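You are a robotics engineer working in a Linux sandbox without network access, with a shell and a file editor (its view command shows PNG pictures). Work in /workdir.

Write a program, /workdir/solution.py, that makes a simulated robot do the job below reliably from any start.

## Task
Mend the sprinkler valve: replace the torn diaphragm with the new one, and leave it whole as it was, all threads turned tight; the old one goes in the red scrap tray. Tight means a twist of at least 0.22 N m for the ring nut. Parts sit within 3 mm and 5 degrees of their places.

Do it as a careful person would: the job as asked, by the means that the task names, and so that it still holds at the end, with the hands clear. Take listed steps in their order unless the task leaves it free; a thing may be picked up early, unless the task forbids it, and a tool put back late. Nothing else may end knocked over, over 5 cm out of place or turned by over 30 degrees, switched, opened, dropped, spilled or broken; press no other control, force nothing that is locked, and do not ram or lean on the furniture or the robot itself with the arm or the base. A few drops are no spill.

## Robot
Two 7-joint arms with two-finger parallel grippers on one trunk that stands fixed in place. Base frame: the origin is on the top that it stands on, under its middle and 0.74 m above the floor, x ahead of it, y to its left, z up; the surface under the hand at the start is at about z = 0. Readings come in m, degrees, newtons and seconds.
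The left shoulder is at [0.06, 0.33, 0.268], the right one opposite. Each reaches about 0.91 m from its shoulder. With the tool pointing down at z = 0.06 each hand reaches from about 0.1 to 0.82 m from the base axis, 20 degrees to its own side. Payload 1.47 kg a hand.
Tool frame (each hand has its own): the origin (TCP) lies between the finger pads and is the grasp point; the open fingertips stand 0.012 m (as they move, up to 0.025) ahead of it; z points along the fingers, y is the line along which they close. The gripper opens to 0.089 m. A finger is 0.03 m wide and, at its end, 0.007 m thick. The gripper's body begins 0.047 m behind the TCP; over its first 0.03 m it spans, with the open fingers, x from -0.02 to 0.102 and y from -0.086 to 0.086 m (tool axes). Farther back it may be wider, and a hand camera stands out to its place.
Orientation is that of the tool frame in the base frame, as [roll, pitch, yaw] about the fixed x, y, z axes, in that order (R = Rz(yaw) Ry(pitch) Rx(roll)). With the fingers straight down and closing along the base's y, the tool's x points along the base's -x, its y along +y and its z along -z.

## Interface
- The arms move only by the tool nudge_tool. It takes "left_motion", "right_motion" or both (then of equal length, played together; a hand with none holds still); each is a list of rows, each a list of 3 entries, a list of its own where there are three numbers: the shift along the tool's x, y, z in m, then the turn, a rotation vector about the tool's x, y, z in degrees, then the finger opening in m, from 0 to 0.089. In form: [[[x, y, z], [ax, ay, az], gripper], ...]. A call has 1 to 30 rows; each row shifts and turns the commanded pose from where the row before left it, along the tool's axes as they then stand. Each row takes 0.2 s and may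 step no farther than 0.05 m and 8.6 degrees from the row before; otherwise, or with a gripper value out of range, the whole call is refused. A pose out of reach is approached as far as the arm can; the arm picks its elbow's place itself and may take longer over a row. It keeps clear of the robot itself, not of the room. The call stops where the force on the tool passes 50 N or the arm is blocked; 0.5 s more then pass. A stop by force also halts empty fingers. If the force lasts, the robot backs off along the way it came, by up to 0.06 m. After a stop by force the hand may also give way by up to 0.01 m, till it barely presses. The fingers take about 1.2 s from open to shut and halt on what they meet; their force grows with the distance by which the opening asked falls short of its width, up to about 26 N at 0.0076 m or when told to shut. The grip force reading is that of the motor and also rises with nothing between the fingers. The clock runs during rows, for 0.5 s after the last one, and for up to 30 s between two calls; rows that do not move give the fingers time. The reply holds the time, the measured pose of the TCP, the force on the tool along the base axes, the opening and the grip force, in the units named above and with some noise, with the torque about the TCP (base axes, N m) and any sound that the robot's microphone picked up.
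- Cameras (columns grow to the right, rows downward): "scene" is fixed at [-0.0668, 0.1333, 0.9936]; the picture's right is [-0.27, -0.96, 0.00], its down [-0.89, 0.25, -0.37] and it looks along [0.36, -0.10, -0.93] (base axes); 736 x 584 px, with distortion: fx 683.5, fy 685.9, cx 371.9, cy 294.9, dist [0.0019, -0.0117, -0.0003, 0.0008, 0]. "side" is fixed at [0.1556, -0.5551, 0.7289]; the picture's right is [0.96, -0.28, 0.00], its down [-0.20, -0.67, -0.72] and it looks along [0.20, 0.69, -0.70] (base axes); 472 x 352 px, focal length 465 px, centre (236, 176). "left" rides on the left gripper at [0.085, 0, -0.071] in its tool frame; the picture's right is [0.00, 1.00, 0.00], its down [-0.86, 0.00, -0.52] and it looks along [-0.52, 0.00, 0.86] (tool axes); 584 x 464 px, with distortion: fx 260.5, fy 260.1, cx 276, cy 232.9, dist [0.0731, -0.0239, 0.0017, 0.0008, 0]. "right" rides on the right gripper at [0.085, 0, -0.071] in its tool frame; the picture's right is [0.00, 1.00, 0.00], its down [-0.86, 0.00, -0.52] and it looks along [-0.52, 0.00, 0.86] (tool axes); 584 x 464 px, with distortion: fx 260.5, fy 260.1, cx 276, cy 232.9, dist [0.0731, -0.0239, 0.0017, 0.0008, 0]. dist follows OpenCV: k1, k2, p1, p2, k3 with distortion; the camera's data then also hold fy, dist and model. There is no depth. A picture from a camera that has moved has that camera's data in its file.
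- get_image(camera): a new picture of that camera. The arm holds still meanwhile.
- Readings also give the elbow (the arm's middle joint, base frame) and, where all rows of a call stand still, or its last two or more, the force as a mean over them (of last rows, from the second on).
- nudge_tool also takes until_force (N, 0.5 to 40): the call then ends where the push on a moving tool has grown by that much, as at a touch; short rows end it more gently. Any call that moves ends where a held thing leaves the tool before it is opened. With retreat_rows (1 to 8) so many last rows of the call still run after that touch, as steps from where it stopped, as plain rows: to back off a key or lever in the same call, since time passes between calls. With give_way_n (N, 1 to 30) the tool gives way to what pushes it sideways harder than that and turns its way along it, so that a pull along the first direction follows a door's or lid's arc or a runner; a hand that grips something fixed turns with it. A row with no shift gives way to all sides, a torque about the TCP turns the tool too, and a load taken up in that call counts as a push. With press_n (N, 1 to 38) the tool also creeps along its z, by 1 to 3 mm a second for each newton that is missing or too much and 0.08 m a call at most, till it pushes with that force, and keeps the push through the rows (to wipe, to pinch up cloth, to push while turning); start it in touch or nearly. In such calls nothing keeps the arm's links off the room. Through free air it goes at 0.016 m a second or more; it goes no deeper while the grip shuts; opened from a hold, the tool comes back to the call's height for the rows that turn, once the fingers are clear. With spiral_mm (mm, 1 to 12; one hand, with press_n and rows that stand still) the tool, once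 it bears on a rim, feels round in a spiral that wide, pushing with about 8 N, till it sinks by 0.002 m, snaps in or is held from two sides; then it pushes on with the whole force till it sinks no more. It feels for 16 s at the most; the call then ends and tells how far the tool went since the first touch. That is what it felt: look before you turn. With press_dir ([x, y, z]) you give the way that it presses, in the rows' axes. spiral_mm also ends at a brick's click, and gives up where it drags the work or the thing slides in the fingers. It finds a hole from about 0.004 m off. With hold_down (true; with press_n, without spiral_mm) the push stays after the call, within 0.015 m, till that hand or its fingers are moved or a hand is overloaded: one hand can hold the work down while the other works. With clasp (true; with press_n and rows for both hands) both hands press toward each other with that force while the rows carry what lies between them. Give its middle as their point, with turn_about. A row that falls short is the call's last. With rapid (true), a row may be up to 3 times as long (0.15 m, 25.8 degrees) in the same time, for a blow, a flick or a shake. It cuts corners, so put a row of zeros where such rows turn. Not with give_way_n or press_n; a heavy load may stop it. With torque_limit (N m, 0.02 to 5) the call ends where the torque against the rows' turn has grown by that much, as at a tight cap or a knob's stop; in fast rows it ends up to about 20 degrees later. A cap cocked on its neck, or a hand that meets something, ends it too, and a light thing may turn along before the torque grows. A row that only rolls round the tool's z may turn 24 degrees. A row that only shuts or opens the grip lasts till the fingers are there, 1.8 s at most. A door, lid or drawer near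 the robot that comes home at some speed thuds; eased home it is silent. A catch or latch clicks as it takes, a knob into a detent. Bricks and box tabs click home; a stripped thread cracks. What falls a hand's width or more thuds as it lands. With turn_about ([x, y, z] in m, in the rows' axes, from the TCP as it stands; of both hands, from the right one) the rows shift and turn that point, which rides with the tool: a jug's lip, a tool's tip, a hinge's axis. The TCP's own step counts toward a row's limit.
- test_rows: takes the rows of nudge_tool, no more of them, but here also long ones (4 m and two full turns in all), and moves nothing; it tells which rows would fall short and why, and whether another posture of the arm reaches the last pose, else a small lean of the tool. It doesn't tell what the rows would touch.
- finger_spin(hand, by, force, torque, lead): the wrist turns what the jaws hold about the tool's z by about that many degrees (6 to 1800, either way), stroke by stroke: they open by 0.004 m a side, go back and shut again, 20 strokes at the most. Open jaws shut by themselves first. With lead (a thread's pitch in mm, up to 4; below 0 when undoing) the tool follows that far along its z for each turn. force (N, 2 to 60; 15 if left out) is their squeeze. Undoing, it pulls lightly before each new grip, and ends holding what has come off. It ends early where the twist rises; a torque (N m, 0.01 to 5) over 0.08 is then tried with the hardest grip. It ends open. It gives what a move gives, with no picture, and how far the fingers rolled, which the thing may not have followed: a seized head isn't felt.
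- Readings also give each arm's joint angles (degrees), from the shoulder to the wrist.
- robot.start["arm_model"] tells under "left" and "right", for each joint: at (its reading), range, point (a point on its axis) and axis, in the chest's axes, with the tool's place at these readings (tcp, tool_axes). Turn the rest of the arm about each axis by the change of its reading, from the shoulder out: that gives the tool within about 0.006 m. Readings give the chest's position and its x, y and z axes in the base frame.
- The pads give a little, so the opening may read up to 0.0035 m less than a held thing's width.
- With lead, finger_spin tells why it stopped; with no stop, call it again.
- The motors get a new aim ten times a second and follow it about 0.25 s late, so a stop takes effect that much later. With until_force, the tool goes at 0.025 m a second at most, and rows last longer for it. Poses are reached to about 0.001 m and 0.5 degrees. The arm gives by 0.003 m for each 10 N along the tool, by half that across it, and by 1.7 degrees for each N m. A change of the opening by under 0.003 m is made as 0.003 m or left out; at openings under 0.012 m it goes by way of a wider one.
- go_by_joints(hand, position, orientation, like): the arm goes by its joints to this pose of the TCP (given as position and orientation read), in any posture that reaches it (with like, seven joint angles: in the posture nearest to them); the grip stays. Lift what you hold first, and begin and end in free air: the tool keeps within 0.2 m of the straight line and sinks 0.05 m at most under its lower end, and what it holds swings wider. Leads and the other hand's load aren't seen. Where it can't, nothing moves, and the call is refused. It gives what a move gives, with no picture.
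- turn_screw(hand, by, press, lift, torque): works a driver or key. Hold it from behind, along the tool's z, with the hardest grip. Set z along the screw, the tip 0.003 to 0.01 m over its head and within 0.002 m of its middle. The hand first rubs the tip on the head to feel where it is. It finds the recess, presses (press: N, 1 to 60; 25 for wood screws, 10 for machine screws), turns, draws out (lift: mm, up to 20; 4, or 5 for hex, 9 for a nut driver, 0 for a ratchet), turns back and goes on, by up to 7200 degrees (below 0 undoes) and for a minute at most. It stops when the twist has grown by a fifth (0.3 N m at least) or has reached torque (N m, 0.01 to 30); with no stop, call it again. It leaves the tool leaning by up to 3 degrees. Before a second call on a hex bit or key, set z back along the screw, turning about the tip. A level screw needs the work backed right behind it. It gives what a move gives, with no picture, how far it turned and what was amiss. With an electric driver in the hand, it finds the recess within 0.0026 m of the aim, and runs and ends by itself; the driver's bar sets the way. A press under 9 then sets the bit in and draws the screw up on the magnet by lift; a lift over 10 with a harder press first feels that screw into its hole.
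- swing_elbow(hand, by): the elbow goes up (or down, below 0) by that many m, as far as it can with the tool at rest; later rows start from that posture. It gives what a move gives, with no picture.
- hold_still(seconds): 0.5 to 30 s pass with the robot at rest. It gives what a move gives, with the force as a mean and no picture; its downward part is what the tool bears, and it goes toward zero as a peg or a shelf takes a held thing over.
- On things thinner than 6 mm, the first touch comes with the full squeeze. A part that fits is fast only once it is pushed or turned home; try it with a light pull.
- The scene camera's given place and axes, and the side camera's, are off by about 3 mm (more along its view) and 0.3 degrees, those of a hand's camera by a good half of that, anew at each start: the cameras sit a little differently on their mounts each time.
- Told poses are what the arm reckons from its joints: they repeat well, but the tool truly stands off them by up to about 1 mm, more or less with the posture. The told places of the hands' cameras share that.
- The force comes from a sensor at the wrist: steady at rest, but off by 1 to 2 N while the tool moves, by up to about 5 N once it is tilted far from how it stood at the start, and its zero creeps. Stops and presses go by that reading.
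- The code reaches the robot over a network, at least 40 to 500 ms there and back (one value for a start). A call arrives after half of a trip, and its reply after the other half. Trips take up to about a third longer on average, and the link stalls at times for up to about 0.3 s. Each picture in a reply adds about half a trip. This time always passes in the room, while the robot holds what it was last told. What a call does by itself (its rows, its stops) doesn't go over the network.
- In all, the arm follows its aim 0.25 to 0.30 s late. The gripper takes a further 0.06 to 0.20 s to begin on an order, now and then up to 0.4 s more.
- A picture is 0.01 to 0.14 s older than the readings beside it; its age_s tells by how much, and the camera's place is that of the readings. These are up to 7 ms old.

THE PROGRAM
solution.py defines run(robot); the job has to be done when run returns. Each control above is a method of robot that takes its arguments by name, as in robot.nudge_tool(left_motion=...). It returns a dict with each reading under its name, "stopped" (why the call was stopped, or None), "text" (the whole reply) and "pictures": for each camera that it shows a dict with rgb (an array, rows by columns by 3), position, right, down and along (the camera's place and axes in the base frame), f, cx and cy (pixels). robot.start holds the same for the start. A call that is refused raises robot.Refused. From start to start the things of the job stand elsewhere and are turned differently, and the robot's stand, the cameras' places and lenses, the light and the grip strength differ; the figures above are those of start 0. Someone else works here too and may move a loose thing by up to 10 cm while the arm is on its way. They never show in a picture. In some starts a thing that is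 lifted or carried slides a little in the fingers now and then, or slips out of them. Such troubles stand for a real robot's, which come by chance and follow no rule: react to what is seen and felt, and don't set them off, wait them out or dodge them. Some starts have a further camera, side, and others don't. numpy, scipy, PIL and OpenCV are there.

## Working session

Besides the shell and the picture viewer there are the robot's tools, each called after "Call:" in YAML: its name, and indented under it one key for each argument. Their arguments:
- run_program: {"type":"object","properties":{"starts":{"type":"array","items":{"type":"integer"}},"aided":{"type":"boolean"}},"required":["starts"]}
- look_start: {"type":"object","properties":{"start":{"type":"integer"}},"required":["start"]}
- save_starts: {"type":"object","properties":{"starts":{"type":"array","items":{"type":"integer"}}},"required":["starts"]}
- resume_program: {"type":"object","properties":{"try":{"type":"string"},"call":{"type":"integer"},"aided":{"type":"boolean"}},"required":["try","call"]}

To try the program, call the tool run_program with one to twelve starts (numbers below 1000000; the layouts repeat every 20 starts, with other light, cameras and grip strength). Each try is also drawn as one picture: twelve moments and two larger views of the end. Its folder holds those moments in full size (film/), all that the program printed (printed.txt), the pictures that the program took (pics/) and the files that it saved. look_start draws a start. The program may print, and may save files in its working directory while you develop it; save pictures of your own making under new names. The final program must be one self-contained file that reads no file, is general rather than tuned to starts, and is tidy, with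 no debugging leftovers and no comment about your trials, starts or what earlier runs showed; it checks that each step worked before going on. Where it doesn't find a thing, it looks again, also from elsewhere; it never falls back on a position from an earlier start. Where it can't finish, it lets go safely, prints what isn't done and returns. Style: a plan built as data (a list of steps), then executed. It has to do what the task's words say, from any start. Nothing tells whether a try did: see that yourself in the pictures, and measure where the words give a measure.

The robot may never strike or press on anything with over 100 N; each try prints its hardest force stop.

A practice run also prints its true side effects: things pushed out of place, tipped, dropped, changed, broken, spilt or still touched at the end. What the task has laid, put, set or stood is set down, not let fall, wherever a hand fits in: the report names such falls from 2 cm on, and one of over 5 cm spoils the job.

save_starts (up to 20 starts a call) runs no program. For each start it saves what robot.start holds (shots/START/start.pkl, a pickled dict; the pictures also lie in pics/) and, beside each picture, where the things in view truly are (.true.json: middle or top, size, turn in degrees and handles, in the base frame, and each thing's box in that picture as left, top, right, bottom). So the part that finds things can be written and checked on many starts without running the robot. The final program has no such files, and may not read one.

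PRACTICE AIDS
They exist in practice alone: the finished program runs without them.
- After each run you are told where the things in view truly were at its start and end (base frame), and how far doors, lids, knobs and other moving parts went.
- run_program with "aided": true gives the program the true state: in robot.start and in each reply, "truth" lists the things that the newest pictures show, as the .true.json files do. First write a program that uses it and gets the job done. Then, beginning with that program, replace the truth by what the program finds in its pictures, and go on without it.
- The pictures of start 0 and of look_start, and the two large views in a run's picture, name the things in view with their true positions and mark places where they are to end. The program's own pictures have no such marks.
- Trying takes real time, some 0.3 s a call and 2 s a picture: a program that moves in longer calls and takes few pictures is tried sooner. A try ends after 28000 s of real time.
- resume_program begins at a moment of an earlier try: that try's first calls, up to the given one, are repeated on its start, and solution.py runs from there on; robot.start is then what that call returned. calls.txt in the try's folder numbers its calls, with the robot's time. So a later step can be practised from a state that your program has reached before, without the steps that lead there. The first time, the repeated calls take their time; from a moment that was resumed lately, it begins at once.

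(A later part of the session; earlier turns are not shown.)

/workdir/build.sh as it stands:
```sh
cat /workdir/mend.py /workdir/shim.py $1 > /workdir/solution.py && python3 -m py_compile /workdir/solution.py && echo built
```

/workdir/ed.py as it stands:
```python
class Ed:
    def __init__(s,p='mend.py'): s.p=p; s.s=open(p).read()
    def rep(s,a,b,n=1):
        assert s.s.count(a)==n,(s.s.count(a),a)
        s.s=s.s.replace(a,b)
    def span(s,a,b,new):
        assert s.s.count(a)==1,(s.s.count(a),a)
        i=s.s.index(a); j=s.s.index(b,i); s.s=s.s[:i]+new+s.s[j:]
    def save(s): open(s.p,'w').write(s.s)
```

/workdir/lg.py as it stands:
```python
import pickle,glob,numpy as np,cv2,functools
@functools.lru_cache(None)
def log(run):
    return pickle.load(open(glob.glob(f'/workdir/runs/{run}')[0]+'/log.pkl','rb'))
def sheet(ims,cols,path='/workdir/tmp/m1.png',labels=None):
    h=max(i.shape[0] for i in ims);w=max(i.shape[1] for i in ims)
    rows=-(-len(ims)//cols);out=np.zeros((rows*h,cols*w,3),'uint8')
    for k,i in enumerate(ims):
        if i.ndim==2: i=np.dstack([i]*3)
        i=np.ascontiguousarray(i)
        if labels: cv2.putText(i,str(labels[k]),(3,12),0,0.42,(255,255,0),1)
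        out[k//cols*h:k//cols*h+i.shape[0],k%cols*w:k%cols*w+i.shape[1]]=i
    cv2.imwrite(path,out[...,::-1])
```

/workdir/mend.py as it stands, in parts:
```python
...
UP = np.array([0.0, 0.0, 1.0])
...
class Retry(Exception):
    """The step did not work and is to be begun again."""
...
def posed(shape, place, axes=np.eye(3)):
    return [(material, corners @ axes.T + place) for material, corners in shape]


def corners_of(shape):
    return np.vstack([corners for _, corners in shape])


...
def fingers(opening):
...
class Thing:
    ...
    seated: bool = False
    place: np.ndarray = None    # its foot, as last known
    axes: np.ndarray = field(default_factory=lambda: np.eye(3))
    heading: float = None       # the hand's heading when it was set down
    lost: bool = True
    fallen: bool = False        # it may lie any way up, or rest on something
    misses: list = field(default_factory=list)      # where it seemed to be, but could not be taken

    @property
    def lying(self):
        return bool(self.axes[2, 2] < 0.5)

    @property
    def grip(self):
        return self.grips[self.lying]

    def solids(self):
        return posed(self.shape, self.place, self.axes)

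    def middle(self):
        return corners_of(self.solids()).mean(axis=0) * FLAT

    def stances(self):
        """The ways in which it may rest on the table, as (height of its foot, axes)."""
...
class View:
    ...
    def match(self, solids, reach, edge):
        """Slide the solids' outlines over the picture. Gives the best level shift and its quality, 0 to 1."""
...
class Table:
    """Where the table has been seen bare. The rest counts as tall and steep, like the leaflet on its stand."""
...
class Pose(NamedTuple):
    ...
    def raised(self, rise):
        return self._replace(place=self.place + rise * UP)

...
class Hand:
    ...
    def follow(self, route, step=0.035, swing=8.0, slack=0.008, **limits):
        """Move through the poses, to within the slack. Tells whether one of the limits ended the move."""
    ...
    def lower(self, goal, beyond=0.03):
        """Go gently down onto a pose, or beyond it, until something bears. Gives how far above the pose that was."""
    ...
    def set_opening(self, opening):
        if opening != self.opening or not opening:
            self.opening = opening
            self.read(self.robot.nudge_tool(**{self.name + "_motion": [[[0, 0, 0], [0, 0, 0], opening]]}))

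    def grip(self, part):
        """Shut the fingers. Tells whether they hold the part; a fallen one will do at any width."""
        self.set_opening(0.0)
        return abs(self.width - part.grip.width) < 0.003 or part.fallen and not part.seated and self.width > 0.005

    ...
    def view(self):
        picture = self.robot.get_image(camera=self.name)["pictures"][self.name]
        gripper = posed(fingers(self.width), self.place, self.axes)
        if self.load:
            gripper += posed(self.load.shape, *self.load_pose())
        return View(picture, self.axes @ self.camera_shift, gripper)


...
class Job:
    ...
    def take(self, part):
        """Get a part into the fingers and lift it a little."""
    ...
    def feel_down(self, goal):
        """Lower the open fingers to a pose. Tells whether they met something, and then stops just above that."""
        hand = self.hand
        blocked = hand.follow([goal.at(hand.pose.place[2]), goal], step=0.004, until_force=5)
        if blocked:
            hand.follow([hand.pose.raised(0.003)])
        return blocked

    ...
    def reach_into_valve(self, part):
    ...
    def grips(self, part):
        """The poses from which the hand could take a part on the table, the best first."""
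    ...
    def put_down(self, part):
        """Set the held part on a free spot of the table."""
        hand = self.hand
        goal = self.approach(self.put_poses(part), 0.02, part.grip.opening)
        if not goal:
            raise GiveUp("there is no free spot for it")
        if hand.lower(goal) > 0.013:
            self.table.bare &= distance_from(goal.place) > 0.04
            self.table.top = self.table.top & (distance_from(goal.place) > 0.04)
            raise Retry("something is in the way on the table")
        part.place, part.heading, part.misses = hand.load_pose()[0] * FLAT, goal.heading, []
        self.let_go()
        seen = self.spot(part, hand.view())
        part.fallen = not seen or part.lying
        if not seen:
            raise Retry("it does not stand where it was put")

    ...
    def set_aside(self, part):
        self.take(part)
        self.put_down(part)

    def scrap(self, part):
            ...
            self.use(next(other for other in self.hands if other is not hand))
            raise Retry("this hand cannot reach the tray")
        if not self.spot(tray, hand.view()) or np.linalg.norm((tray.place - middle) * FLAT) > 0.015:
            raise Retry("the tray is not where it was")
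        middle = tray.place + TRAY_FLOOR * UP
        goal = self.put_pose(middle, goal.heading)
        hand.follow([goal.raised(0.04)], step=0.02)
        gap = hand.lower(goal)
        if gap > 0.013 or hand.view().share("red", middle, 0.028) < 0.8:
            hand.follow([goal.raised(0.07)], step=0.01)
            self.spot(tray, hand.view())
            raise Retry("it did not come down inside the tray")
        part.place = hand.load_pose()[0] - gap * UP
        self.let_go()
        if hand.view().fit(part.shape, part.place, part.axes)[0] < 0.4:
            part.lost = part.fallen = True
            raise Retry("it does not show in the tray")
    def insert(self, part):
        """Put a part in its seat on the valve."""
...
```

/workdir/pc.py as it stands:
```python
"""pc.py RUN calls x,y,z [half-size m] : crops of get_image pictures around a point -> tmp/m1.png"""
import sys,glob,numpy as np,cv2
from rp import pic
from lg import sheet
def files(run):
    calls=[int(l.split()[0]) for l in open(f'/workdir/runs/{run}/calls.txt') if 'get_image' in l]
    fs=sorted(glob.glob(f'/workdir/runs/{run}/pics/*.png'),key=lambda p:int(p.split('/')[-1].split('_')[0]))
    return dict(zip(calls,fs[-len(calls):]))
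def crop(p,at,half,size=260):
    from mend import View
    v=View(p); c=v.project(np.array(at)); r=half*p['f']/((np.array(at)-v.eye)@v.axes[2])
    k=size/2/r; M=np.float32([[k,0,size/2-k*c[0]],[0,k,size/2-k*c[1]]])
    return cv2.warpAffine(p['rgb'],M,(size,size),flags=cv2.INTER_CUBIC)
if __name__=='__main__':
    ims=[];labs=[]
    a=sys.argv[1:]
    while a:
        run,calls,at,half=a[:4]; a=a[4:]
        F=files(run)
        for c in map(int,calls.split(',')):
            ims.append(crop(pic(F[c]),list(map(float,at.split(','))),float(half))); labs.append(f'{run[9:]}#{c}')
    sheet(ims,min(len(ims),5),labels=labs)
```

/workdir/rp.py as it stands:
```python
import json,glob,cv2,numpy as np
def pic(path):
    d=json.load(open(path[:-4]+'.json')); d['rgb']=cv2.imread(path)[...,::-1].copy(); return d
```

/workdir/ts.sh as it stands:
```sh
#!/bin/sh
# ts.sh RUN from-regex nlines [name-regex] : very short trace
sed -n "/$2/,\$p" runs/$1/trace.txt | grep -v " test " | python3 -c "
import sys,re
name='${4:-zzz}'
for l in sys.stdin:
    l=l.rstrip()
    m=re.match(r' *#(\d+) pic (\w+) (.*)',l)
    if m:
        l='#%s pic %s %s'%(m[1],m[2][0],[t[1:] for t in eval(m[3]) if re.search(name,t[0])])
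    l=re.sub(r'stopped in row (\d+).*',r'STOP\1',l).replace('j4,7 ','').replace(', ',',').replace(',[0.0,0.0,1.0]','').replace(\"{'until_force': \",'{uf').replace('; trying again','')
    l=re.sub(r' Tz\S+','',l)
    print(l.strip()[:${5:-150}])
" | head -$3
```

```bash
cd /workdir && python3 - <<'E'
import glob,re
for f in sorted(glob.glob('runs/0[12]*/trace.txt')):
    seen={}
    for l in open(f):
        m=re.match(r' *#(\d+) pic (\w+) (.*)',l)
        if m:
            try: T=eval(m[3])
            except Exception: continue
            for t in T:
                if len(t)>2 and t[1][2]>0.06 and t[2]>2: seen.setdefault(t[0],[]).append((int(m[1]),t[1],t[2]))
    for k,v in seen.items(): print(f[5:-10],k,len(v),v[0],v[-1])
E
python3 pc.py 028_start7 197,199 0.23,0.17,0.1 0.06 && grep -n " pic " runs/028_start7/trace.txt | sed -n '14,26p' | cut -c1-220
```

```text
021_start2 e bonnet 2 (65, [0.399, 0.108, 0.114], 40) (69, [0.399, 0.108, 0.114], 40)
021_start2 iaphragm 2 (65, [0.383, 0.118, 0.087], 12) (69, [0.383, 0.118, 0.087], 12)
023_start5 e spring 2 (233, [0.38, 0.12, 0.087], 180) (236, [0.38, 0.12, 0.087], 180)
028_start7 e bonnet 33 (197, [0.229, 0.167, 0.109], 16) (446, [0.229, 0.167, 0.109], 15)
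167:      #126 pic left [('iaphragm', [0.245, -0.023, 0.014], 0), ('e spring', [0.332, -0.008, 0.013], 0), ('e bonnet', [0.307, -0.112, 0.032], 0), ('ring nut', [0.356, 0.405, 0.01], 0), ('rap tray', [0.114, -0.119, 0.01
171:      #128 pic left [('iaphragm', [0.245, -0.023, 0.014], 0), ('e spring', [0.332, -0.008, 0.013], 0), ('e bonnet', [0.307, -0.112, 0.032], 0), ('ring nut', [0.356, 0.405, 0.01], 0), ('rap tray', [0.114, -0.119, 0.01
188:      #143 pic left [('iaphragm', [0.23, 0.17, 0.084], 0), ('e spring', [0.332, -0.008, 0.013], 0), ('e bonnet', [0.307, -0.112, 0.032], 0), ('ring nut', [0.356, 0.405, 0.01], 0), ('iaphragm', [0.113, -0.118, 0.018],
192:      #145 pic left [('iaphragm', [0.23, 0.17, 0.084], 0), ('e spring', [0.332, -0.008, 0.013], 0), ('e bonnet', [0.307, -0.112, 0.032], 0), ('ring nut', [0.356, 0.405, 0.01], 0), ('rap tray', [0.114, -0.119, 0.013],
209:      #160 pic left [('iaphragm', [0.23, 0.17, 0.084], 0), ('e bonnet', [0.307, -0.112, 0.032], 0), ('ring nut', [0.356, 0.405, 0.01], 0), ('iaphragm', [0.113, -0.118, 0.018], 0), ('rap tray', [0.114, -0.119, 0.013],
213:      #162 pic left [('iaphragm', [0.23, 0.17, 0.084], 0), ('e bonnet', [0.307, -0.112, 0.032], 0), ('ring nut', [0.356, 0.405, 0.01], 0), ('iaphragm', [0.113, -0.118, 0.018], 0), ('rap tray', [0.114, -0.119, 0.013],
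252:      #197 pic left [('iaphragm', [0.23, 0.171, 0.084], 0), ('e bonnet', [0.229, 0.167, 0.109], 16), ('ring nut', [0.356, 0.405, 0.01], 0)]
256:      #199 pic left [('iaphragm', [0.23, 0.171, 0.084], 0), ('e bonnet', [0.229, 0.167, 0.109], 16), ('ring nut', [0.356, 0.405, 0.01], 0)]
275:      #216 pic left []
281:      #220 pic left []
293:      #229 pic left [('iaphragm', [0.23, 0.171, 0.084], 0), ('e bonnet', [0.229, 0.167, 0.109], 16), ('ring nut', [0.353, 0.4, 0.01], 180)]
300:      #233 pic left [('iaphragm', [0.23, 0.171, 0.084], 0), ('e bonnet', [0.229, 0.167, 0.109], 16), ('ring nut', [0.353, 0.4, 0.01], 180)]
312:      #244 pic left [('iaphragm', [0.23, 0.171, 0.084], 0), ('e bonnet', [0.229, 0.167, 0.109], 16), ('ring nut', [0.419, 0.435, 0.03], 90)]
```

```bash
cd /workdir && cp mend.py old_mend_028.py && cat > e25.py <<'E'
from ed import Ed
e=Ed()
e.rep('''ATTEMPTS = 16
''','''RESTS_ON = {"spring": "new diaphragm", "bonnet": "spring", "ring nut": "bonnet"}
ATTEMPTS = 16
''')
e.rep('''    misses: list = field(default_factory=list)      # where it seemed to be, but could not be taken
''','''    misses: list = field(default_factory=list)      # where it seemed to be, but could not be taken
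    refusals: int = 0           # how often it did not sink into its seat
''')
e.rep('''        self.table = Table()
        self.hands''','''        self.under = {self.things[upper]: self.things[lower] for upper, lower in RESTS_ON.items()}
        self.table = Table()
        self.hands''')
e.rep('''@dataclass
class Thing:''','''@dataclass(eq=False)
class Thing:''')
e.rep('''        part.fallen = self.feel_down(goal)
        return goal
''','''        part.fallen |= self.feel_down(goal)
        return goal
''')
e.rep('''        if hand.place[2] > 0.12:
            self.reach_into_valve(nut)
            if nut.fallen:
''','''        if hand.place[2] > 0.12:
            nut.fallen = False
            self.reach_into_valve(nut)
            if nut.fallen:
''')
e.rep('''        """Put a part in its seat on the valve."""
        self.take(part)
''','''        """Put a part in its seat on the valve. If it keeps refusing, the part under it is put in afresh."""
        under = self.under.get(part)
        if under and not under.seated:
            self.insert(under)
        self.take(part)
''')
e.rep('''            hand.follow([goal.raised(0.04)], step=0.005)
            self.put_down(part)
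            raise Retry("it did not sink into its seat")
''','''            hand.follow([hand.pose.raised(0.035)], step=0.005)
            self.put_down(part)
            part.refusals += 1
            if under and part.refusals % 3 == 0:
                under.fallen = True
                self.set_aside(under)
            raise Retry("it did not sink into its seat")
''')
e.rep('''            part.place, part.seated, part.lost = self.valve.place + part.seat * UP, True, False
''','''            part.place, part.seated, part.lost = self.valve.place + part.seat * UP, True, False
''')
e.save()
E
python3 e25.py && grep -n "fallen" mend.py | cut -c1-150
```

```text
59:    """What the fingers held has fallen."""
172:    fallen: bool = False        # it may lie any way up, or rest on something
195:        for tilt in self.tilts if self.fallen else ():
601:        """Shut the fingers. Tells whether they hold the part; a fallen one will do at any width."""
603:        return abs(self.width - part.grip.width) < 0.003 or part.fallen and not part.seated and self.width > 0.005
608:        self.load_foot = self.axes.T @ (part.place - self.place) * [1, part.fallen, 1]
621:            self.load.fallen, self.load_width = True, self.width
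687:        view.ignore([solid for solid in others if not (thing.fallen and solid[0] in ("board", "red"))])
696:            ground = view.share("ground" if thing.fallen else "wood", middle, radius)
823:            if not hand.follow([hand.pose.raised(0.015)], step=0.005, until_force=12 if part.fallen else 40):
827:        part.seated, part.lost, part.fallen = False, True, True
852:        part.fallen |= self.feel_down(goal)
888:        if part.fallen and (not seen or 0.006 * (not part.misses) <= np.linalg.norm(shift) < 0.025):
895:        if not part.fallen:
898:                part.lost = part.fallen = True
974:        part.fallen = not seen or part.lying
1076:            nut.fallen = False
1078:            if nut.fallen:
1126:            part.lost = part.fallen = True
1135:        if self.hand is not self.main or self.hand.pose.lean or part.fallen:
1153:                under.fallen = True
```

```bash
cd /workdir && cat > e26.py <<'E'
from ed import Ed
e=Ed()
e.rep('''        """Shut the fingers. Tells whether they hold the part; a fallen one will do at any width."""
        self.set_opening(0.0)
        return abs(self.width - part.grip.width) < 0.003 or part.fallen and not part.seated and self.width > 0.005
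''','''        """Shut the fingers. Tells whether they hold the part. A fallen one will do askew, and off the valve anyhow."""
        self.set_opening(0.0)
        excess = self.width - part.grip.width
        return abs(excess) < 0.003 or part.fallen and (excess > 0 or not part.seated and self.width > 0.005)
''')
e.save()
E
python3 e26.py && awk 'length>120{print FILENAME": "FNR": "length}' mend.py; sh build.sh
```

```text
built
```

Call:
run_program:
  starts: [40,41,42,43,44,45,46,47,48,49,50,51]

```text
start 40: the program ran to its end; ended at 386 s after 188 calls; force stops 0; side effects: none; picture: runs/029_start40/film.png
truly, at the start (base frame, m): new diaphragm middle [0.185, -0.134, 0.014], turned 113.0 degrees; valve bonnet middle [0.33, 0.12, 0.107], turned -90.0 degrees; ring nut middle [0.33, 0.12, 0.082], turned -90.0 degrees; red scrap tray top [0.201, 0.051, 0.004], turned 56.0 degrees; leaflet middle [0.556, 0.245, 0.133], turned -80.0 degrees; red scrap tray middle [0.201, 0.051, 0.013], turned 56.0 degrees
truly, at the end (base frame, m): new diaphragm middle [0.33, 0.12, 0.084], turned 109.0 degrees; valve bonnet middle [0.331, 0.12, 0.107], turned -91.0 degrees; ring nut middle [0.33, 0.12, 0.082], turned 77.0 degrees; torn diaphragm middle [0.2, 0.052, 0.018], turned -90.0 degrees; red scrap tray top [0.201, 0.051, 0.004], turned 56.0 degrees; red scrap tray middle [0.201, 0.051, 0.013], turned 56.0 degrees; leaflet middle [0.556, 0.245, 0.133], turned -80.0 degrees
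insert new diaphragm: it is not where it was; trying again
The valve is mended and tight, and the torn diaphragm is in the scrap tray.

start 41: the program ran to its end; ended at 548 s after 250 calls; force stops 0; side effects: none; picture: runs/029_start41/film.png
truly, at the start (base frame, m): new diaphragm middle [0.081, -0.055, 0.014], turned 25.0 degrees; valve bonnet middle [0.23, 0.02, 0.107], turned -90.0 degrees; ring nut middle [0.23, 0.02, 0.082], turned -90.0 degrees; red scrap tray top [0.29, -0.25, 0.004], turned -90.0 degrees; leaflet middle [0.461, 0.127, 0.133], turned -91.0 degrees; red scrap tray middle [0.29, -0.25, 0.013], turned -90.0 degrees
truly, at the end (base frame, m): new diaphragm middle [0.23, 0.02, 0.084], turned 23.0 degrees; valve bonnet middle [0.23, 0.02, 0.107], turned -114.0 degrees; ring nut middle [0.23, 0.02, 0.082], turned 98.0 degrees; torn diaphragm middle [0.292, -0.249, 0.018], turned -90.0 degrees; red scrap tray top [0.29, -0.25, 0.004], turned -90.0 degrees; leaflet middle [0.461, 0.127, 0.133], turned -91.0 degrees; red scrap tray middle [0.29, -0.25, 0.013], turned -90.0 degrees
set aside ring nut: it slipped out of the fingers; trying again
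set aside bonnet: something is in the way on the table; trying again
set aside bonnet: something is in the way on the table; trying again
set aside bonnet: something is in the way on the table; trying again
set aside bonnet: it slipped out of the fingers; trying again
insert new diaphragm: it has to be taken anew, straight and by the main hand; trying again
The valve is mended and tight, and the torn diaphragm is in the scrap tray.

start 42: the program ran to its end; ended at 442 s after 208 calls; force stops 0; side effects: none; picture: runs/029_start42/film.png
truly, at the start (base frame, m): new diaphragm middle [0.188, -0.1, 0.014], turned 41.0 degrees; valve bonnet middle [0.38, 0.12, 0.107], turned -90.0 degrees; ring nut middle [0.38, 0.12, 0.082], turned -90.0 degrees; red scrap tray top [0.325, -0.149, 0.004], turned -165.0 degrees; red scrap tray middle [0.325, -0.149, 0.013], turned -165.0 degrees; leaflet middle [0.624, 0.083, 0.133], turned -106.0 degrees
truly, at the end (base frame, m): new diaphragm middle [0.38, 0.12, 0.084], turned 51.0 degrees; valve bonnet middle [0.38, 0.12, 0.107], turned -90.0 degrees; ring nut middle [0.38, 0.12, 0.082], turned 60.0 degrees; torn diaphragm middle [0.326, -0.148, 0.018], turned -90.0 degrees; red scrap tray top [0.325, -0.149, 0.004], turned -165.0 degrees; leaflet middle [0.624, 0.083, 0.133], turned -106.0 degrees; red scrap tray middle [0.325, -0.149, 0.013], turned -165.0 degrees
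insert new diaphragm: it is not where it was; trying again
insert new diaphragm: it did not sink into its seat; trying again
The valve is mended and tight, and the torn diaphragm is in the scrap tray.

start 43: the program ran to its end; ended at 395 s after 189 calls; force stops 0; side effects: none; picture: runs/029_start43/film.png
truly, at the start (base frame, m): new diaphragm middle [0.126, -0.197, 0.014], turned 17.0 degrees; valve bonnet middle [0.23, 0.12, 0.107], turned -90.0 degrees; ring nut middle [0.23, 0.12, 0.082], turned -90.0 degrees; red scrap tray top [0.127, 0.087, 0.004], turned -96.0 degrees; leaflet middle [0.464, 0.17, 0.133], turned -94.0 degrees
truly, at the end (base frame, m): new diaphragm middle [0.23, 0.121, 0.084], turned 17.0 degrees; valve bonnet middle [0.231, 0.12, 0.107], turned -90.0 degrees; ring nut middle [0.23, 0.12, 0.082], turned 79.0 degrees; torn diaphragm middle [0.127, 0.087, 0.018], turned -90.0 degrees; red scrap tray top [0.127, 0.087, 0.004], turned -96.0 degrees; red scrap tray middle [0.127, 0.087, 0.013], turned -96.0 degrees; leaflet middle [0.464, 0.17, 0.133], turned -94.0 degrees
insert new diaphragm: it is not where it was; trying again
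The valve is mended and tight, and the torn diaphragm is in the scrap tray.

start 44: the program ran to its end; ended at 379 s after 180 calls; force stops 0; side effects: none; picture: runs/029_start44/film.png
truly, at the start (base frame, m): new diaphragm middle [0.143, 0.032, 0.014], turned -53.0 degrees; valve bonnet middle [0.23, 0.07, 0.107], turned -90.0 degrees; ring nut middle [0.23, 0.07, 0.082], turned -90.0 degrees; red scrap tray top [0.171, -0.208, 0.004], turned 108.0 degrees; leaflet middle [0.451, -0.006, 0.133], turned -108.0 degrees; red scrap tray middle [0.171, -0.208, 0.013], turned 108.0 degrees
truly, at the end (base frame, m): new diaphragm middle [0.23, 0.07, 0.084], turned -53.0 degrees; valve bonnet middle [0.23, 0.07, 0.107], turned -91.0 degrees; ring nut middle [0.23, 0.07, 0.082], turned 79.0 degrees; torn diaphragm middle [0.17, -0.21, 0.018], turned -90.0 degrees; red scrap tray top [0.171, -0.209, 0.004], turned 108.0 degrees; leaflet middle [0.451, -0.006, 0.133], turned -108.0 degrees; red scrap tray middle [0.171, -0.209, 0.013], turned 108.0 degrees
The valve is mended and tight, and the torn diaphragm is in the scrap tray.

start 45: the program ran to its end; ended at 443 s after 185 calls; force stops 0; side effects: none; picture: runs/029_start45/film.png
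truly, at the start (base frame, m): new diaphragm middle [0.184, -0.094, 0.014], turned 170.0 degrees; valve bonnet middle [0.38, 0.12, 0.107], turned -90.0 degrees; ring nut middle [0.38, 0.12, 0.082], turned -90.0 degrees; red scrap tray top [0.4, -0.074, 0.004], turned 8.0 degrees; red scrap tray middle [0.4, -0.074, 0.013], turned 8.0 degrees; leaflet middle [0.604, 0.171, 0.133], turned -85.0 degrees
truly, at the end (base frame, m): new diaphragm middle [0.379, 0.12, 0.084], turned 169.0 degrees; valve bonnet middle [0.38, 0.12, 0.107], turned -87.0 degrees; ring nut middle [0.38, 0.12, 0.082], turned 118.0 degrees; torn diaphragm middle [0.4, -0.074, 0.018], turned -93.0 degrees; red scrap tray top [0.4, -0.074, 0.004], turned 8.0 degrees; leaflet middle [0.604, 0.171, 0.133], turned -85.0 degrees; red scrap tray middle [0.4, -0.074, 0.013], turned 8.0 degrees
The valve is mended and tight, and the torn diaphragm is in the scrap tray.

start 46: the program ran to its end; ended at 502 s after 239 calls; force stops 0; side effects: none; picture: runs/029_start46/film.png
truly, at the start (base frame, m): new diaphragm middle [0.167, -0.023, 0.014], turned 138.0 degrees; valve bonnet middle [0.33, 0.12, 0.107], turned -90.0 degrees; ring nut middle [0.33, 0.12, 0.082], turned -90.0 degrees; red scrap tray top [0.346, -0.134, 0.004], turned 97.0 degrees; red scrap tray middle [0.346, -0.134, 0.013], turned 97.0 degrees; leaflet middle [0.557, 0.237, 0.133], turned -94.0 degrees
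truly, at the end (base frame, m): new diaphragm middle [0.329, 0.12, 0.084], turned 136.0 degrees; valve bonnet middle [0.33, 0.12, 0.107], turned -93.0 degrees; ring nut middle [0.33, 0.12, 0.082], turned 63.0 degrees; torn diaphragm middle [0.345, -0.133, 0.018], turned -90.0 degrees; red scrap tray top [0.346, -0.135, 0.004], turned 97.0 degrees; leaflet middle [0.557, 0.237, 0.133], turned -94.0 degrees; red scrap tray middle [0.346, -0.135, 0.013], turned 97.0 degrees
insert new diaphragm: it is not where it was; trying again
insert bonnet: it did not sink into its seat; trying again
screw on ring nut: it did not sink into its seat; trying again
The valve is mended and tight, and the torn diaphragm is in the scrap tray.

start 47: the program ran to its end; ended at 383 s after 183 calls; force stops 0; side effects: none; picture: runs/029_start47/film.png
truly, at the start (base frame, m): new diaphragm middle [0.245, -0.023, 0.014], turned -110.0 degrees; valve bonnet middle [0.23, 0.17, 0.107], turned -90.0 degrees; ring nut middle [0.23, 0.17, 0.082], turned -90.0 degrees; red scrap tray top [0.114, -0.119, 0.004], turned -9.0 degrees; leaflet middle [0.475, 0.085, 0.133], turned -73.0 degrees; red scrap tray middle [0.114, -0.119, 0.013], turned -9.0 degrees
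truly, at the end (base frame, m): new diaphragm middle [0.23, 0.17, 0.084], turned -110.0 degrees; valve bonnet middle [0.229, 0.17, 0.107], turned -90.0 degrees; ring nut middle [0.23, 0.17, 0.082], turned 75.0 degrees; torn diaphragm middle [0.115, -0.119, 0.018], turned -110.0 degrees; red scrap tray top [0.114, -0.119, 0.004], turned -9.0 degrees; leaflet middle [0.475, 0.085, 0.133], turned -73.0 degrees; red scrap tray middle [0.114, -0.119, 0.013], turned -9.0 degrees
The valve is mended and tight, and the torn diaphragm is in the scrap tray.

start 48: the program ran to its end; ended at 454 s after 223 calls; force stops 0; side effects: none; picture: runs/029_start48/film.png
truly, at the start (base frame, m): new diaphragm middle [0.231, -0.328, 0.014], turned -93.0 degrees; valve bonnet middle [0.23, 0.07, 0.107], turned -90.0 degrees; ring nut middle [0.23, 0.07, 0.082], turned -90.0 degrees; red scrap tray top [0.258, -0.146, 0.004], turned -6.0 degrees; leaflet middle [0.485, 0.102, 0.133], turned -99.0 degrees; red scrap tray middle [0.258, -0.146, 0.013], turned -6.0 degrees
truly, at the end (base frame, m): new diaphragm middle [0.23, 0.069, 0.084], turned -91.0 degrees; valve bonnet middle [0.23, 0.07, 0.107], turned -56.0 degrees; ring nut middle [0.23, 0.07, 0.082], turned 72.0 degrees; torn diaphragm middle [0.259, -0.147, 0.018], turned -84.0 degrees; red scrap tray top [0.258, -0.146, 0.004], turned -6.0 degrees; leaflet middle [0.486, 0.102, 0.133], turned -100.0 degrees; red scrap tray middle [0.258, -0.146, 0.013], turned -6.0 degrees
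set aside bonnet: something is in the way on the table; trying again
set aside bonnet: something is in the way on the table; trying again
set aside bonnet: it slipped out of the fingers; trying again
insert bonnet: it has to be taken anew, straight and by the main hand; trying again
The valve is mended and tight, and the torn diaphragm is in the scrap tray.

start 49: the program ran to its end; ended at 369 s after 187 calls; force stops 0; side effects: none; picture: runs/029_start49/film.png
truly, at the start (base frame, m): new diaphragm middle [0.171, -0.042, 0.014], turned 89.0 degrees; valve bonnet middle [0.28, 0.12, 0.107], turned -90.0 degrees; ring nut middle [0.28, 0.12, 0.082], turned -90.0 degrees; red scrap tray top [0.225, -0.16, 0.004], turned -175.0 degrees; leaflet middle [0.556, 0.007, 0.133], turned -90.0 degrees; red scrap tray middle [0.225, -0.16, 0.013], turned -175.0 degrees
truly, at the end (base frame, m): new diaphragm middle [0.28, 0.12, 0.084], turned 90.0 degrees; valve bonnet middle [0.279, 0.12, 0.107], turned -96.0 degrees; ring nut middle [0.28, 0.12, 0.082], turned 82.0 degrees; torn diaphragm middle [0.226, -0.16, 0.018], turned -91.0 degrees; red scrap tray top [0.225, -0.16, 0.004], turned -175.0 degrees; leaflet middle [0.556, 0.007, 0.133], turned -90.0 degrees; red scrap tray middle [0.225, -0.16, 0.013], turned -175.0 degrees
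insert spring: it is not where it was; trying again
The valve is mended and tight, and the torn diaphragm is in the scrap tray.

start 50: the program ran to its end; ended at 500 s after 234 calls; force stops 0; side effects: none; picture: runs/029_start50/film.png
truly, at the start (base frame, m): new diaphragm middle [0.089, -0.048, 0.014], turned 15.0 degrees; valve bonnet middle [0.23, 0.17, 0.107], turned -90.0 degrees; ring nut middle [0.23, 0.17, 0.082], turned -90.0 degrees; red scrap tray top [0.202, -0.103, 0.004], turned 90.0 degrees; leaflet middle [0.453, 0.2, 0.133], turned -76.0 degrees
truly, at the end (base frame, m): new diaphragm middle [0.229, 0.17, 0.084], turned 15.0 degrees; valve bonnet middle [0.229, 0.17, 0.107], turned -91.0 degrees; ring nut middle [0.23, 0.17, 0.082], turned 64.0 degrees; torn diaphragm middle [0.203, -0.103, 0.018], turned -91.0 degrees; red scrap tray top [0.202, -0.103, 0.004], turned 90.0 degrees; leaflet middle [0.453, 0.2, 0.133], turned -76.0 degrees; red scrap tray middle [0.202, -0.103, 0.013], turned 90.0 degrees
insert new diaphragm: it has to be taken anew, straight and by the main hand; trying again
insert bonnet: it did not sink into its seat; trying again
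The valve is mended and tight, and the torn diaphragm is in the scrap tray.

start 51: the program ran to its end; ended at 453 s after 188 calls; force stops 0; side effects: none; picture: runs/029_start51/film.png
truly, at the start (base frame, m): new diaphragm middle [0.221, -0.166, 0.014], turned -31.0 degrees; valve bonnet middle [0.28, 0.07, 0.107], turned -90.0 degrees; ring nut middle [0.28, 0.07, 0.082], turned -90.0 degrees; red scrap tray top [0.34, -0.2, 0.004], turned -90.0 degrees; red scrap tray middle [0.34, -0.2, 0.013], turned -90.0 degrees; leaflet middle [0.544, 0.144, 0.133], turned -102.0 degrees
truly, at the end (base frame, m): new diaphragm middle [0.28, 0.07, 0.084], turned -31.0 degrees; valve bonnet middle [0.28, 0.071, 0.107], turned -89.0 degrees; ring nut middle [0.28, 0.07, 0.082], turned 77.0 degrees; torn diaphragm middle [0.339, -0.199, 0.018], turned -90.0 degrees; red scrap tray top [0.34, -0.2, 0.004], turned -90.0 degrees; leaflet middle [0.544, 0.144, 0.133], turned -102.0 degrees; red scrap tray middle [0.34, -0.2, 0.013], turned -90.0 degrees
insert new diaphragm: it is not where it was; trying again
The valve is mended and tight, and the torn diaphragm is in the scrap tray.
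```

```bash
cd /workdir; sh ts.sh 029_start41 "STEP ('set_aside', 'bonnet')" 42 zz 130 2>/dev/null; echo; sh ts.sh 029_start48 "STEP ('set_aside', 'bonnet')" 36 zz 130 2>/dev/null; for r in 42 46 50; do echo == $r; grep "lower\|spiral\|did not sink" runs/029_start$r/trace.txt | sed -E 's/F\[.*stopped in row 2 \(left hand\)//' | cut -c1-230; done
```

```text
STEP ('set_aside','bonnet') call 79 t 184.0
#81 t191 l 19r  p[0.2306,0.0212,0.1785] w0.0418 F[0.1,0.6,0.8] [144,-113]
approach ('left',[0.23,0.0201,0.138],-160,-99,0.0)
#82 t195 l 12r {uf5} p[0.2304,0.0202,0.1381] w0.0418 F[0.0,0.5,0.4] [148,-112]
#83 t196 l 1r  p[0.2304,0.0203,0.138] w0.0241 F[-0.2,0.6,0.8] [148,-112]
#84 t198 l 3r {uf40} p[0.2304,0.0207,0.1534] w0.0241 F[-0.1,0.4,-0.3] [147,-113]
#86 t202 l 17r  p[0.1202,-0.1357,0.0919] w0.0241 F[0.2,0.7,-0.4] [126,-60]
approach ('left',[0.1204,-0.1359,0.0632],-160,-78,0.0)
#87 t204 l 26r {uf4} p[0.1203,-0.1362,0.0773] w0.0241 F[-0.1,0.5,1.1] [127,-58] STOP7
#88 t206 l 24r {uf4} p[0.1203,-0.1365,0.0773] w0.0241 F[0.0,0.8,0.7] [127,-58] STOP5
lower ('gap 14.1','xy err',[-0.1,-0.6],'foot',[0.4,-0.0,63.0])
set aside bonnet: something is in the way on the table
#91 t212 l 19r  p[0.1962,-0.1755,0.0921] w0.0241 F[0.1,0.0,-0.2] [113,-65]
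approach ('left',[0.1964,-0.1759,0.0632],-160,-85,0.0)
#92 t214 l 26r {uf4} p[0.1963,-0.1766,0.0771] w0.0241 F[-0.2,0.6,1.0] [114,-64] STOP7
#93 t216 l 24r {uf4} p[0.1969,-0.1759,0.0772] w0.0241 F[-0.1,0.4,1.2] [114,-64] STOP5
lower ('gap 14.0','xy err',[0.5,-0.0],'foot',[0.4,-0.0,63.0])
set aside bonnet: something is in the way on the table
#95 t220 l 16r  p[0.3357,-0.1349,0.0914] w0.0241 F[-0.1,0.2,-0.4] [109,-81]
approach ('left',[0.3364,-0.1359,0.0632],-160,-101,0.0)
#96 t222 l 26r {uf4} p[0.3367,-0.1363,0.077] w0.0241 F[-0.3,0.2,0.9] [109,-80] STOP6
#97 t224 l 24r {uf4} p[0.3358,-0.1364,0.0772] w0.0241 F[0.0,0.2,1.1] [109,-80] STOP5
lower ('gap 14.0','xy err',[-0.6,-0.5],'foot',[0.4,-0.0,63.0])
set aside bonnet: something is in the way on the table
#99 t226 l 13r  p[0.3362,-0.1354,0.1827] w0.0000 F[0.2,0.3,0.9] [104,-87] STOP4
#100 t227 l 1r  p[0.3361,-0.1354,0.1827] w0.0000 F[0.4,0.3,0.6] [104,-86]
set aside bonnet: it slipped out of the fingers
#102 t230 l 7r  p[0.3357,-0.1353,0.2403] w0.0889 F[-0.1,0.2,0.7] [98,-89]
approach ('left',[0.3357,-0.1354,0.24],-160,-101,0.0)
#103 pic l []
search green []
spot ('bonnet',False,[0.3357,-0.1354,0.0])
#105 t235 l 20r  p[0.3354,-0.1345,0.2403] w0.0889 F[0.3,0.2,0.5] [99,25]
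approach ('left',[0.3357,-0.1354,0.24],-40,19,0.0)
#106 pic l []
search green []
spot ('bonnet',False,[0.3357,-0.1354,0.0])
#108 t241 l 20r  p[0.3355,-0.1344,0.2401] w0.0889 F[-0.1,0.4,0.3] [99,143]
approach ('left',[0.3357,-0.1354,0.24],80,139,0.0)
#109 pic l []
search green [('0.87',[0.338,-0.143,0.0]),('0.30',[0.298,-0.126,0.025],[0.7,-0.6,-0.2]),('0.29',[0.301,-0.122,0.025],[0.7,-0.7,-0.
spot ('bonnet',True,[0.3382,-0.1435,0.0])

STEP ('set_aside','bonnet') call 56 t 128.4
#58 t133 l 17r  p[0.23,0.0703,0.1784] w0.0422 F[-0.5,0.3,0.1] [150,86]
approach ('left',[0.2305,0.07,0.138],55,112,0.0)
#59 t136 l 12r {uf5} p[0.2308,0.0707,0.1377] w0.0422 F[0.0,0.2,0.4] [154,86]
#60 t137 l 1r  p[0.2307,0.0707,0.1378] w0.0235 F[-0.5,0.3,0.7] [154,86]
#61 t139 l 4r {uf40} p[0.2304,0.0704,0.1527] w0.0235 F[-0.1,0.1,-0.5] [153,86]
#63 t143 l 18r  p[0.3375,0.2606,0.0917] w0.0235 F[-0.1,-0.1,-0.7] [164,54]
approach ('left',[0.3364,0.2606,0.063],55,69,0.0)
#64 t145 l 26r {uf4} p[0.3376,0.2599,0.0778] w0.0235 F[-0.2,0.2,0.7] [164,55] STOP6
#65 t146 l 24r {uf4} p[0.3367,0.26,0.0777] w0.0235 F[-0.4,0.1,0.9] [164,55] STOP4
lower ('gap 14.7','xy err',[0.3,-0.6],'foot',[-0.7,0.0,62.8])
set aside bonnet: something is in the way on the table
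#67 t150 l 16r  p[0.3607,0.3919,0.0921] w0.0235 F[-0.2,0.1,-0.5] [160,24]
approach ('left',[0.3606,0.3925,0.063],40,28,0.0)
#68 t152 l 26r {uf4} p[0.3617,0.3921,0.0812] w0.0235 F[-0.6,0.3,0.8] [161,24] STOP5
#69 t153 l 24r {uf4} p[0.3619,0.3922,0.0812] w0.0235 F[-0.5,0.1,0.7] [161,24] STOP3
lower ('gap 18.2','xy err',[1.3,-0.3],'foot',[-0.7,0.0,62.8])
set aside bonnet: something is in the way on the table
#71 t155 l 30r  p[0.3608,0.3922,0.1759] w0.0000 F[-0.4,0.0,0.0] [153,23] STOP4
#72 t156 l 1r  p[0.361,0.3922,0.1761] w0.0000 F[-0.2,0.2,0.1] [153,23]
set aside bonnet: it slipped out of the fingers
#74 t158 l 8r  p[0.3607,0.3915,0.2401] w0.0887 F[-0.2,0.1,0.2] [145,24]
approach ('left',[0.3605,0.3915,0.24],40,29,0.0)
#75 pic l []
search green [('0.72',[0.389,0.375,0.025],[0.8,-0.6,-0.2]),('0.72',[0.389,0.375,0.025],[0.8,-0.6,-0.2]),('0.35',[0.386,0.368,0.025
spot ('bonnet',True,[0.3888,0.375,0.0249])
#77 t164 l 21r  p[0.4231,0.3501,0.0908] w0.0500 F[-1.0,-0.1,0.1] [159,98]
approach ('left',[0.423,0.3502,0.0312],144,141,20)
#78 pic l []
search green [('0.73',[0.387,0.375,0.025],[0.8,-0.6,-0.2]),('0.72',[0.387,0.375,0.025],[0.8,-0.6,-0.2]),('0.27',[0.402,0.364,0.0])
spot ('bonnet',True,[0.3871,0.3747,0.0249])
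#79 t170 l 16r {uf5} p[0.4212,0.3493,0.0319] w0.0500 F[-0.7,0.0,0.2] [157,80]
#80 t171 l 1r  p[0.4214,0.3501,0.0329] w0.0241 F[-2.5,-0.7,4.8] [157,80]
#81 t172 l 3r {uf12} p[0.421,0.3503,0.0463] w0.0241 F[-0.9,-0.5,-1.0] [158,86]
#85 t176 l 16r  p[0.3527,0.3762,0.0619] w0.0241 F[-0.6,0.1,-1.1] [153,33]
approach ('left',[0.353,0.3766,0.0331],69,60,20.0)
== 42
    lower ('gap -1.0', 'xy err', [-0.1, 0.0], 'foot', [0.0, 0.0, 26.3])
    lower ('gap -0.4', 'xy err', [0.1, -0.0], 'foot', [-0.2, -0.0, 63.7])
    lower ('gap -0.9', 'xy err', [0.9, 0.5], 'foot', [-0.5, 0.0, 35.3])
    lower ('gap -0.3', 'xy err', [-0.4, -0.7], 'foot', [-0.3, -0.0, 38.1])
    lower ('gap 8.6', 'xy err', [0.8, 0.1], 'foot', [-0.2, -0.0, 38.7])
      #106 t237 l 2r {'press_n': 8, 'spiral_mm': 4} p[0.3808, 0.1208, 0.1079] w0.0084 F[3.1, -4.4, 5.3] Tz0.05 j4,7 [145, 24]  ['the left tool went since the first touch: [-0.0001, 0.0007, -0.0009]']
    lower ('gap 3.1', 'xy err', [-1.1, 0.9], 'foot', [-0.2, -0.0, 38.7])
insert new diaphragm: it did not sink into its seat; trying again
    lower ('gap -0.3', 'xy err', [-0.1, -0.1], 'foot', [0.0, 0.0, 38.7])
    lower ('gap -1.0', 'xy err', [-0.1, -0.4], 'foot', [-0.5, -0.0, 34.6])
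    lower ('gap -0.2', 'xy err', [-0.1, -0.2], 'foot', [0.1, -0.0, 62.4])
    lower ('gap -0.1', 'xy err', [0.2, -0.2], 'foot', [0.0, 0.0, 26.6])
== 46
    lower ('gap -0.4', 'xy err', [-0.4, 0.7], 'foot', [-0.0, -0.0, 26.3])
    lower ('gap 0.3', 'xy err', [0.1, -0.5], 'foot', [0.1, 0.0, 62.5])
    lower ('gap -0.7', 'xy err', [0.5, -0.5], 'foot', [0.1, -0.0, 35.4])
    lower ('gap -0.2', 'xy err', [0.5, -0.7], 'foot', [0.3, -0.0, 38.3])
    lower ('gap -0.3', 'xy err', [-0.2, 0.4], 'foot', [0.2, -0.0, 38.5])
    lower ('gap -1.0', 'xy err', [0.7, -0.2], 'foot', [-0.7, 0.0, 34.6])
    lower ('gap 4.7', 'xy err', [0.5, -0.1], 'foot', [0.5, -0.0, 63.1])
      #146 t297 l 2r {'press_n': 8, 'spiral_mm': 4} p[0.3274, 0.117, 0.1437] w0.0236 F[2.3, -0.8, 6.2] Tz0.03 j4,7 [151, 108]  ['the left tool went since the first touch: [-0.0032, -0.0024, 0.0009]']
    lower ('gap 5.3', 'xy err', [-1.8, 1.4], 'foot', [0.5, -0.0, 63.1])
insert bonnet: it did not sink into its seat; trying again
    lower ('gap -0.2', 'xy err', [0.5, -0.3], 'foot', [0.4, 0.0, 62.6])
    lower ('gap 4.5', 'xy err', [-0.1, 0.0], 'foot', [-0.2, -0.0, 26.0])
      #188 t383 l 2r {'press_n': 8, 'spiral_mm': 4} p[0.33, 0.1197, 0.1077] w0.0588 F[-0.5, -0.2, 9.5] Tz0.06 j4,7 [153, 104]  ['the left tool went since the first touch: [-0.0003, -0.0005, -0.003]']
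    lower ('gap 2.1', 'xy err', [-1.2, 0.4], 'foot', [-0.2, -0.0, 26.0])
screw on ring nut: it did not sink into its seat; trying again
    lower ('gap -0.5', 'xy err', [-0.1, -0.3], 'foot', [0.3, 0.0, 26.2])
== 50
    lower ('gap -0.1', 'xy err', [1.0, -0.1], 'foot', [0.0, -0.0, 26.3])
    lower ('gap -0.5', 'xy err', [-0.1, 0.4], 'foot', [-0.1, 0.0, 63.7])
    lower ('gap -2.3', 'xy err', [-0.2, 0.2], 'foot', [-0.3, 0.0, 35.1])
    lower ('gap -0.4', 'xy err', [-0.1, 0.2], 'foot', [0.3, 0.0, 38.4])
    lower ('gap -0.2', 'xy err', [0.0, 0.2], 'foot', [5.4, 0.0, 37.5])
    lower ('gap 3.7', 'xy err', [-0.5, -0.8], 'foot', [0.1, 0.0, 39.4])
      #125 t264 r 2r {'press_n': 8, 'spiral_mm': 4} p[0.2294, 0.1659, 0.1097] w0.0084 F[1.5, -0.1, 0.8] Tz0.00 j4,7 [114, 102] stopped in row 2 (right hand): it sank and bears again, or is held from two ['the right tool went since
    lower ('gap -2.2', 'xy err', [-0.6, 0.1], 'foot', [-0.9, 0.0, 35.2])
    lower ('gap 5.3', 'xy err', [-0.0, -0.2], 'foot', [-0.8, -0.0, 62.6])
      #166 t348 r 2r {'press_n': 8, 'spiral_mm': 4} p[0.2267, 0.1692, 0.1434] w0.0235 F[8.3, -2.9, 9.0] Tz0.04 j4,7 [109, -66]  ['the right tool went since the first touch: [-0.0024, -0.001, 0.0002]']
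    lower ('gap 11.8', 'xy err', [-3.0, 0.1], 'foot', [-0.8, -0.0, 62.6])
insert bonnet: it did not sink into its seat; trying again
    lower ('gap -0.2', 'xy err', [0.1, 0.4], 'foot', [0.3, 0.0, 63.7])
    lower ('gap -0.2', 'xy err', [0.5, -0.1], 'foot', [-0.4, 0.0, 27.1])
```

```bash
cd /workdir && cp mend.py old_mend_029.py && cat > e27.py <<'E'
from ed import Ed
e=Ed()
e.rep('''    def solids(self):
        return posed(self.shape, self.place, self.axes)
''','''    @property
    def play(self):
        """How far it can slide down in the fingers and still be held."""
        return corners_of(self.shape)[:, 2].max() + 0.004 - self.grips[0].tips

    def solids(self):
        return posed(self.shape, self.place, self.axes)
''')
e.rep('''        if hand.lower(goal) > 0.013:''','''        if hand.lower(goal) > part.play:''')
e.rep('''        if gap > 0.013 or hand.view()''','''        if gap > part.play or hand.view()''')
e.save()
E
python3 e27.py && sh build.sh
```

```text
built
```

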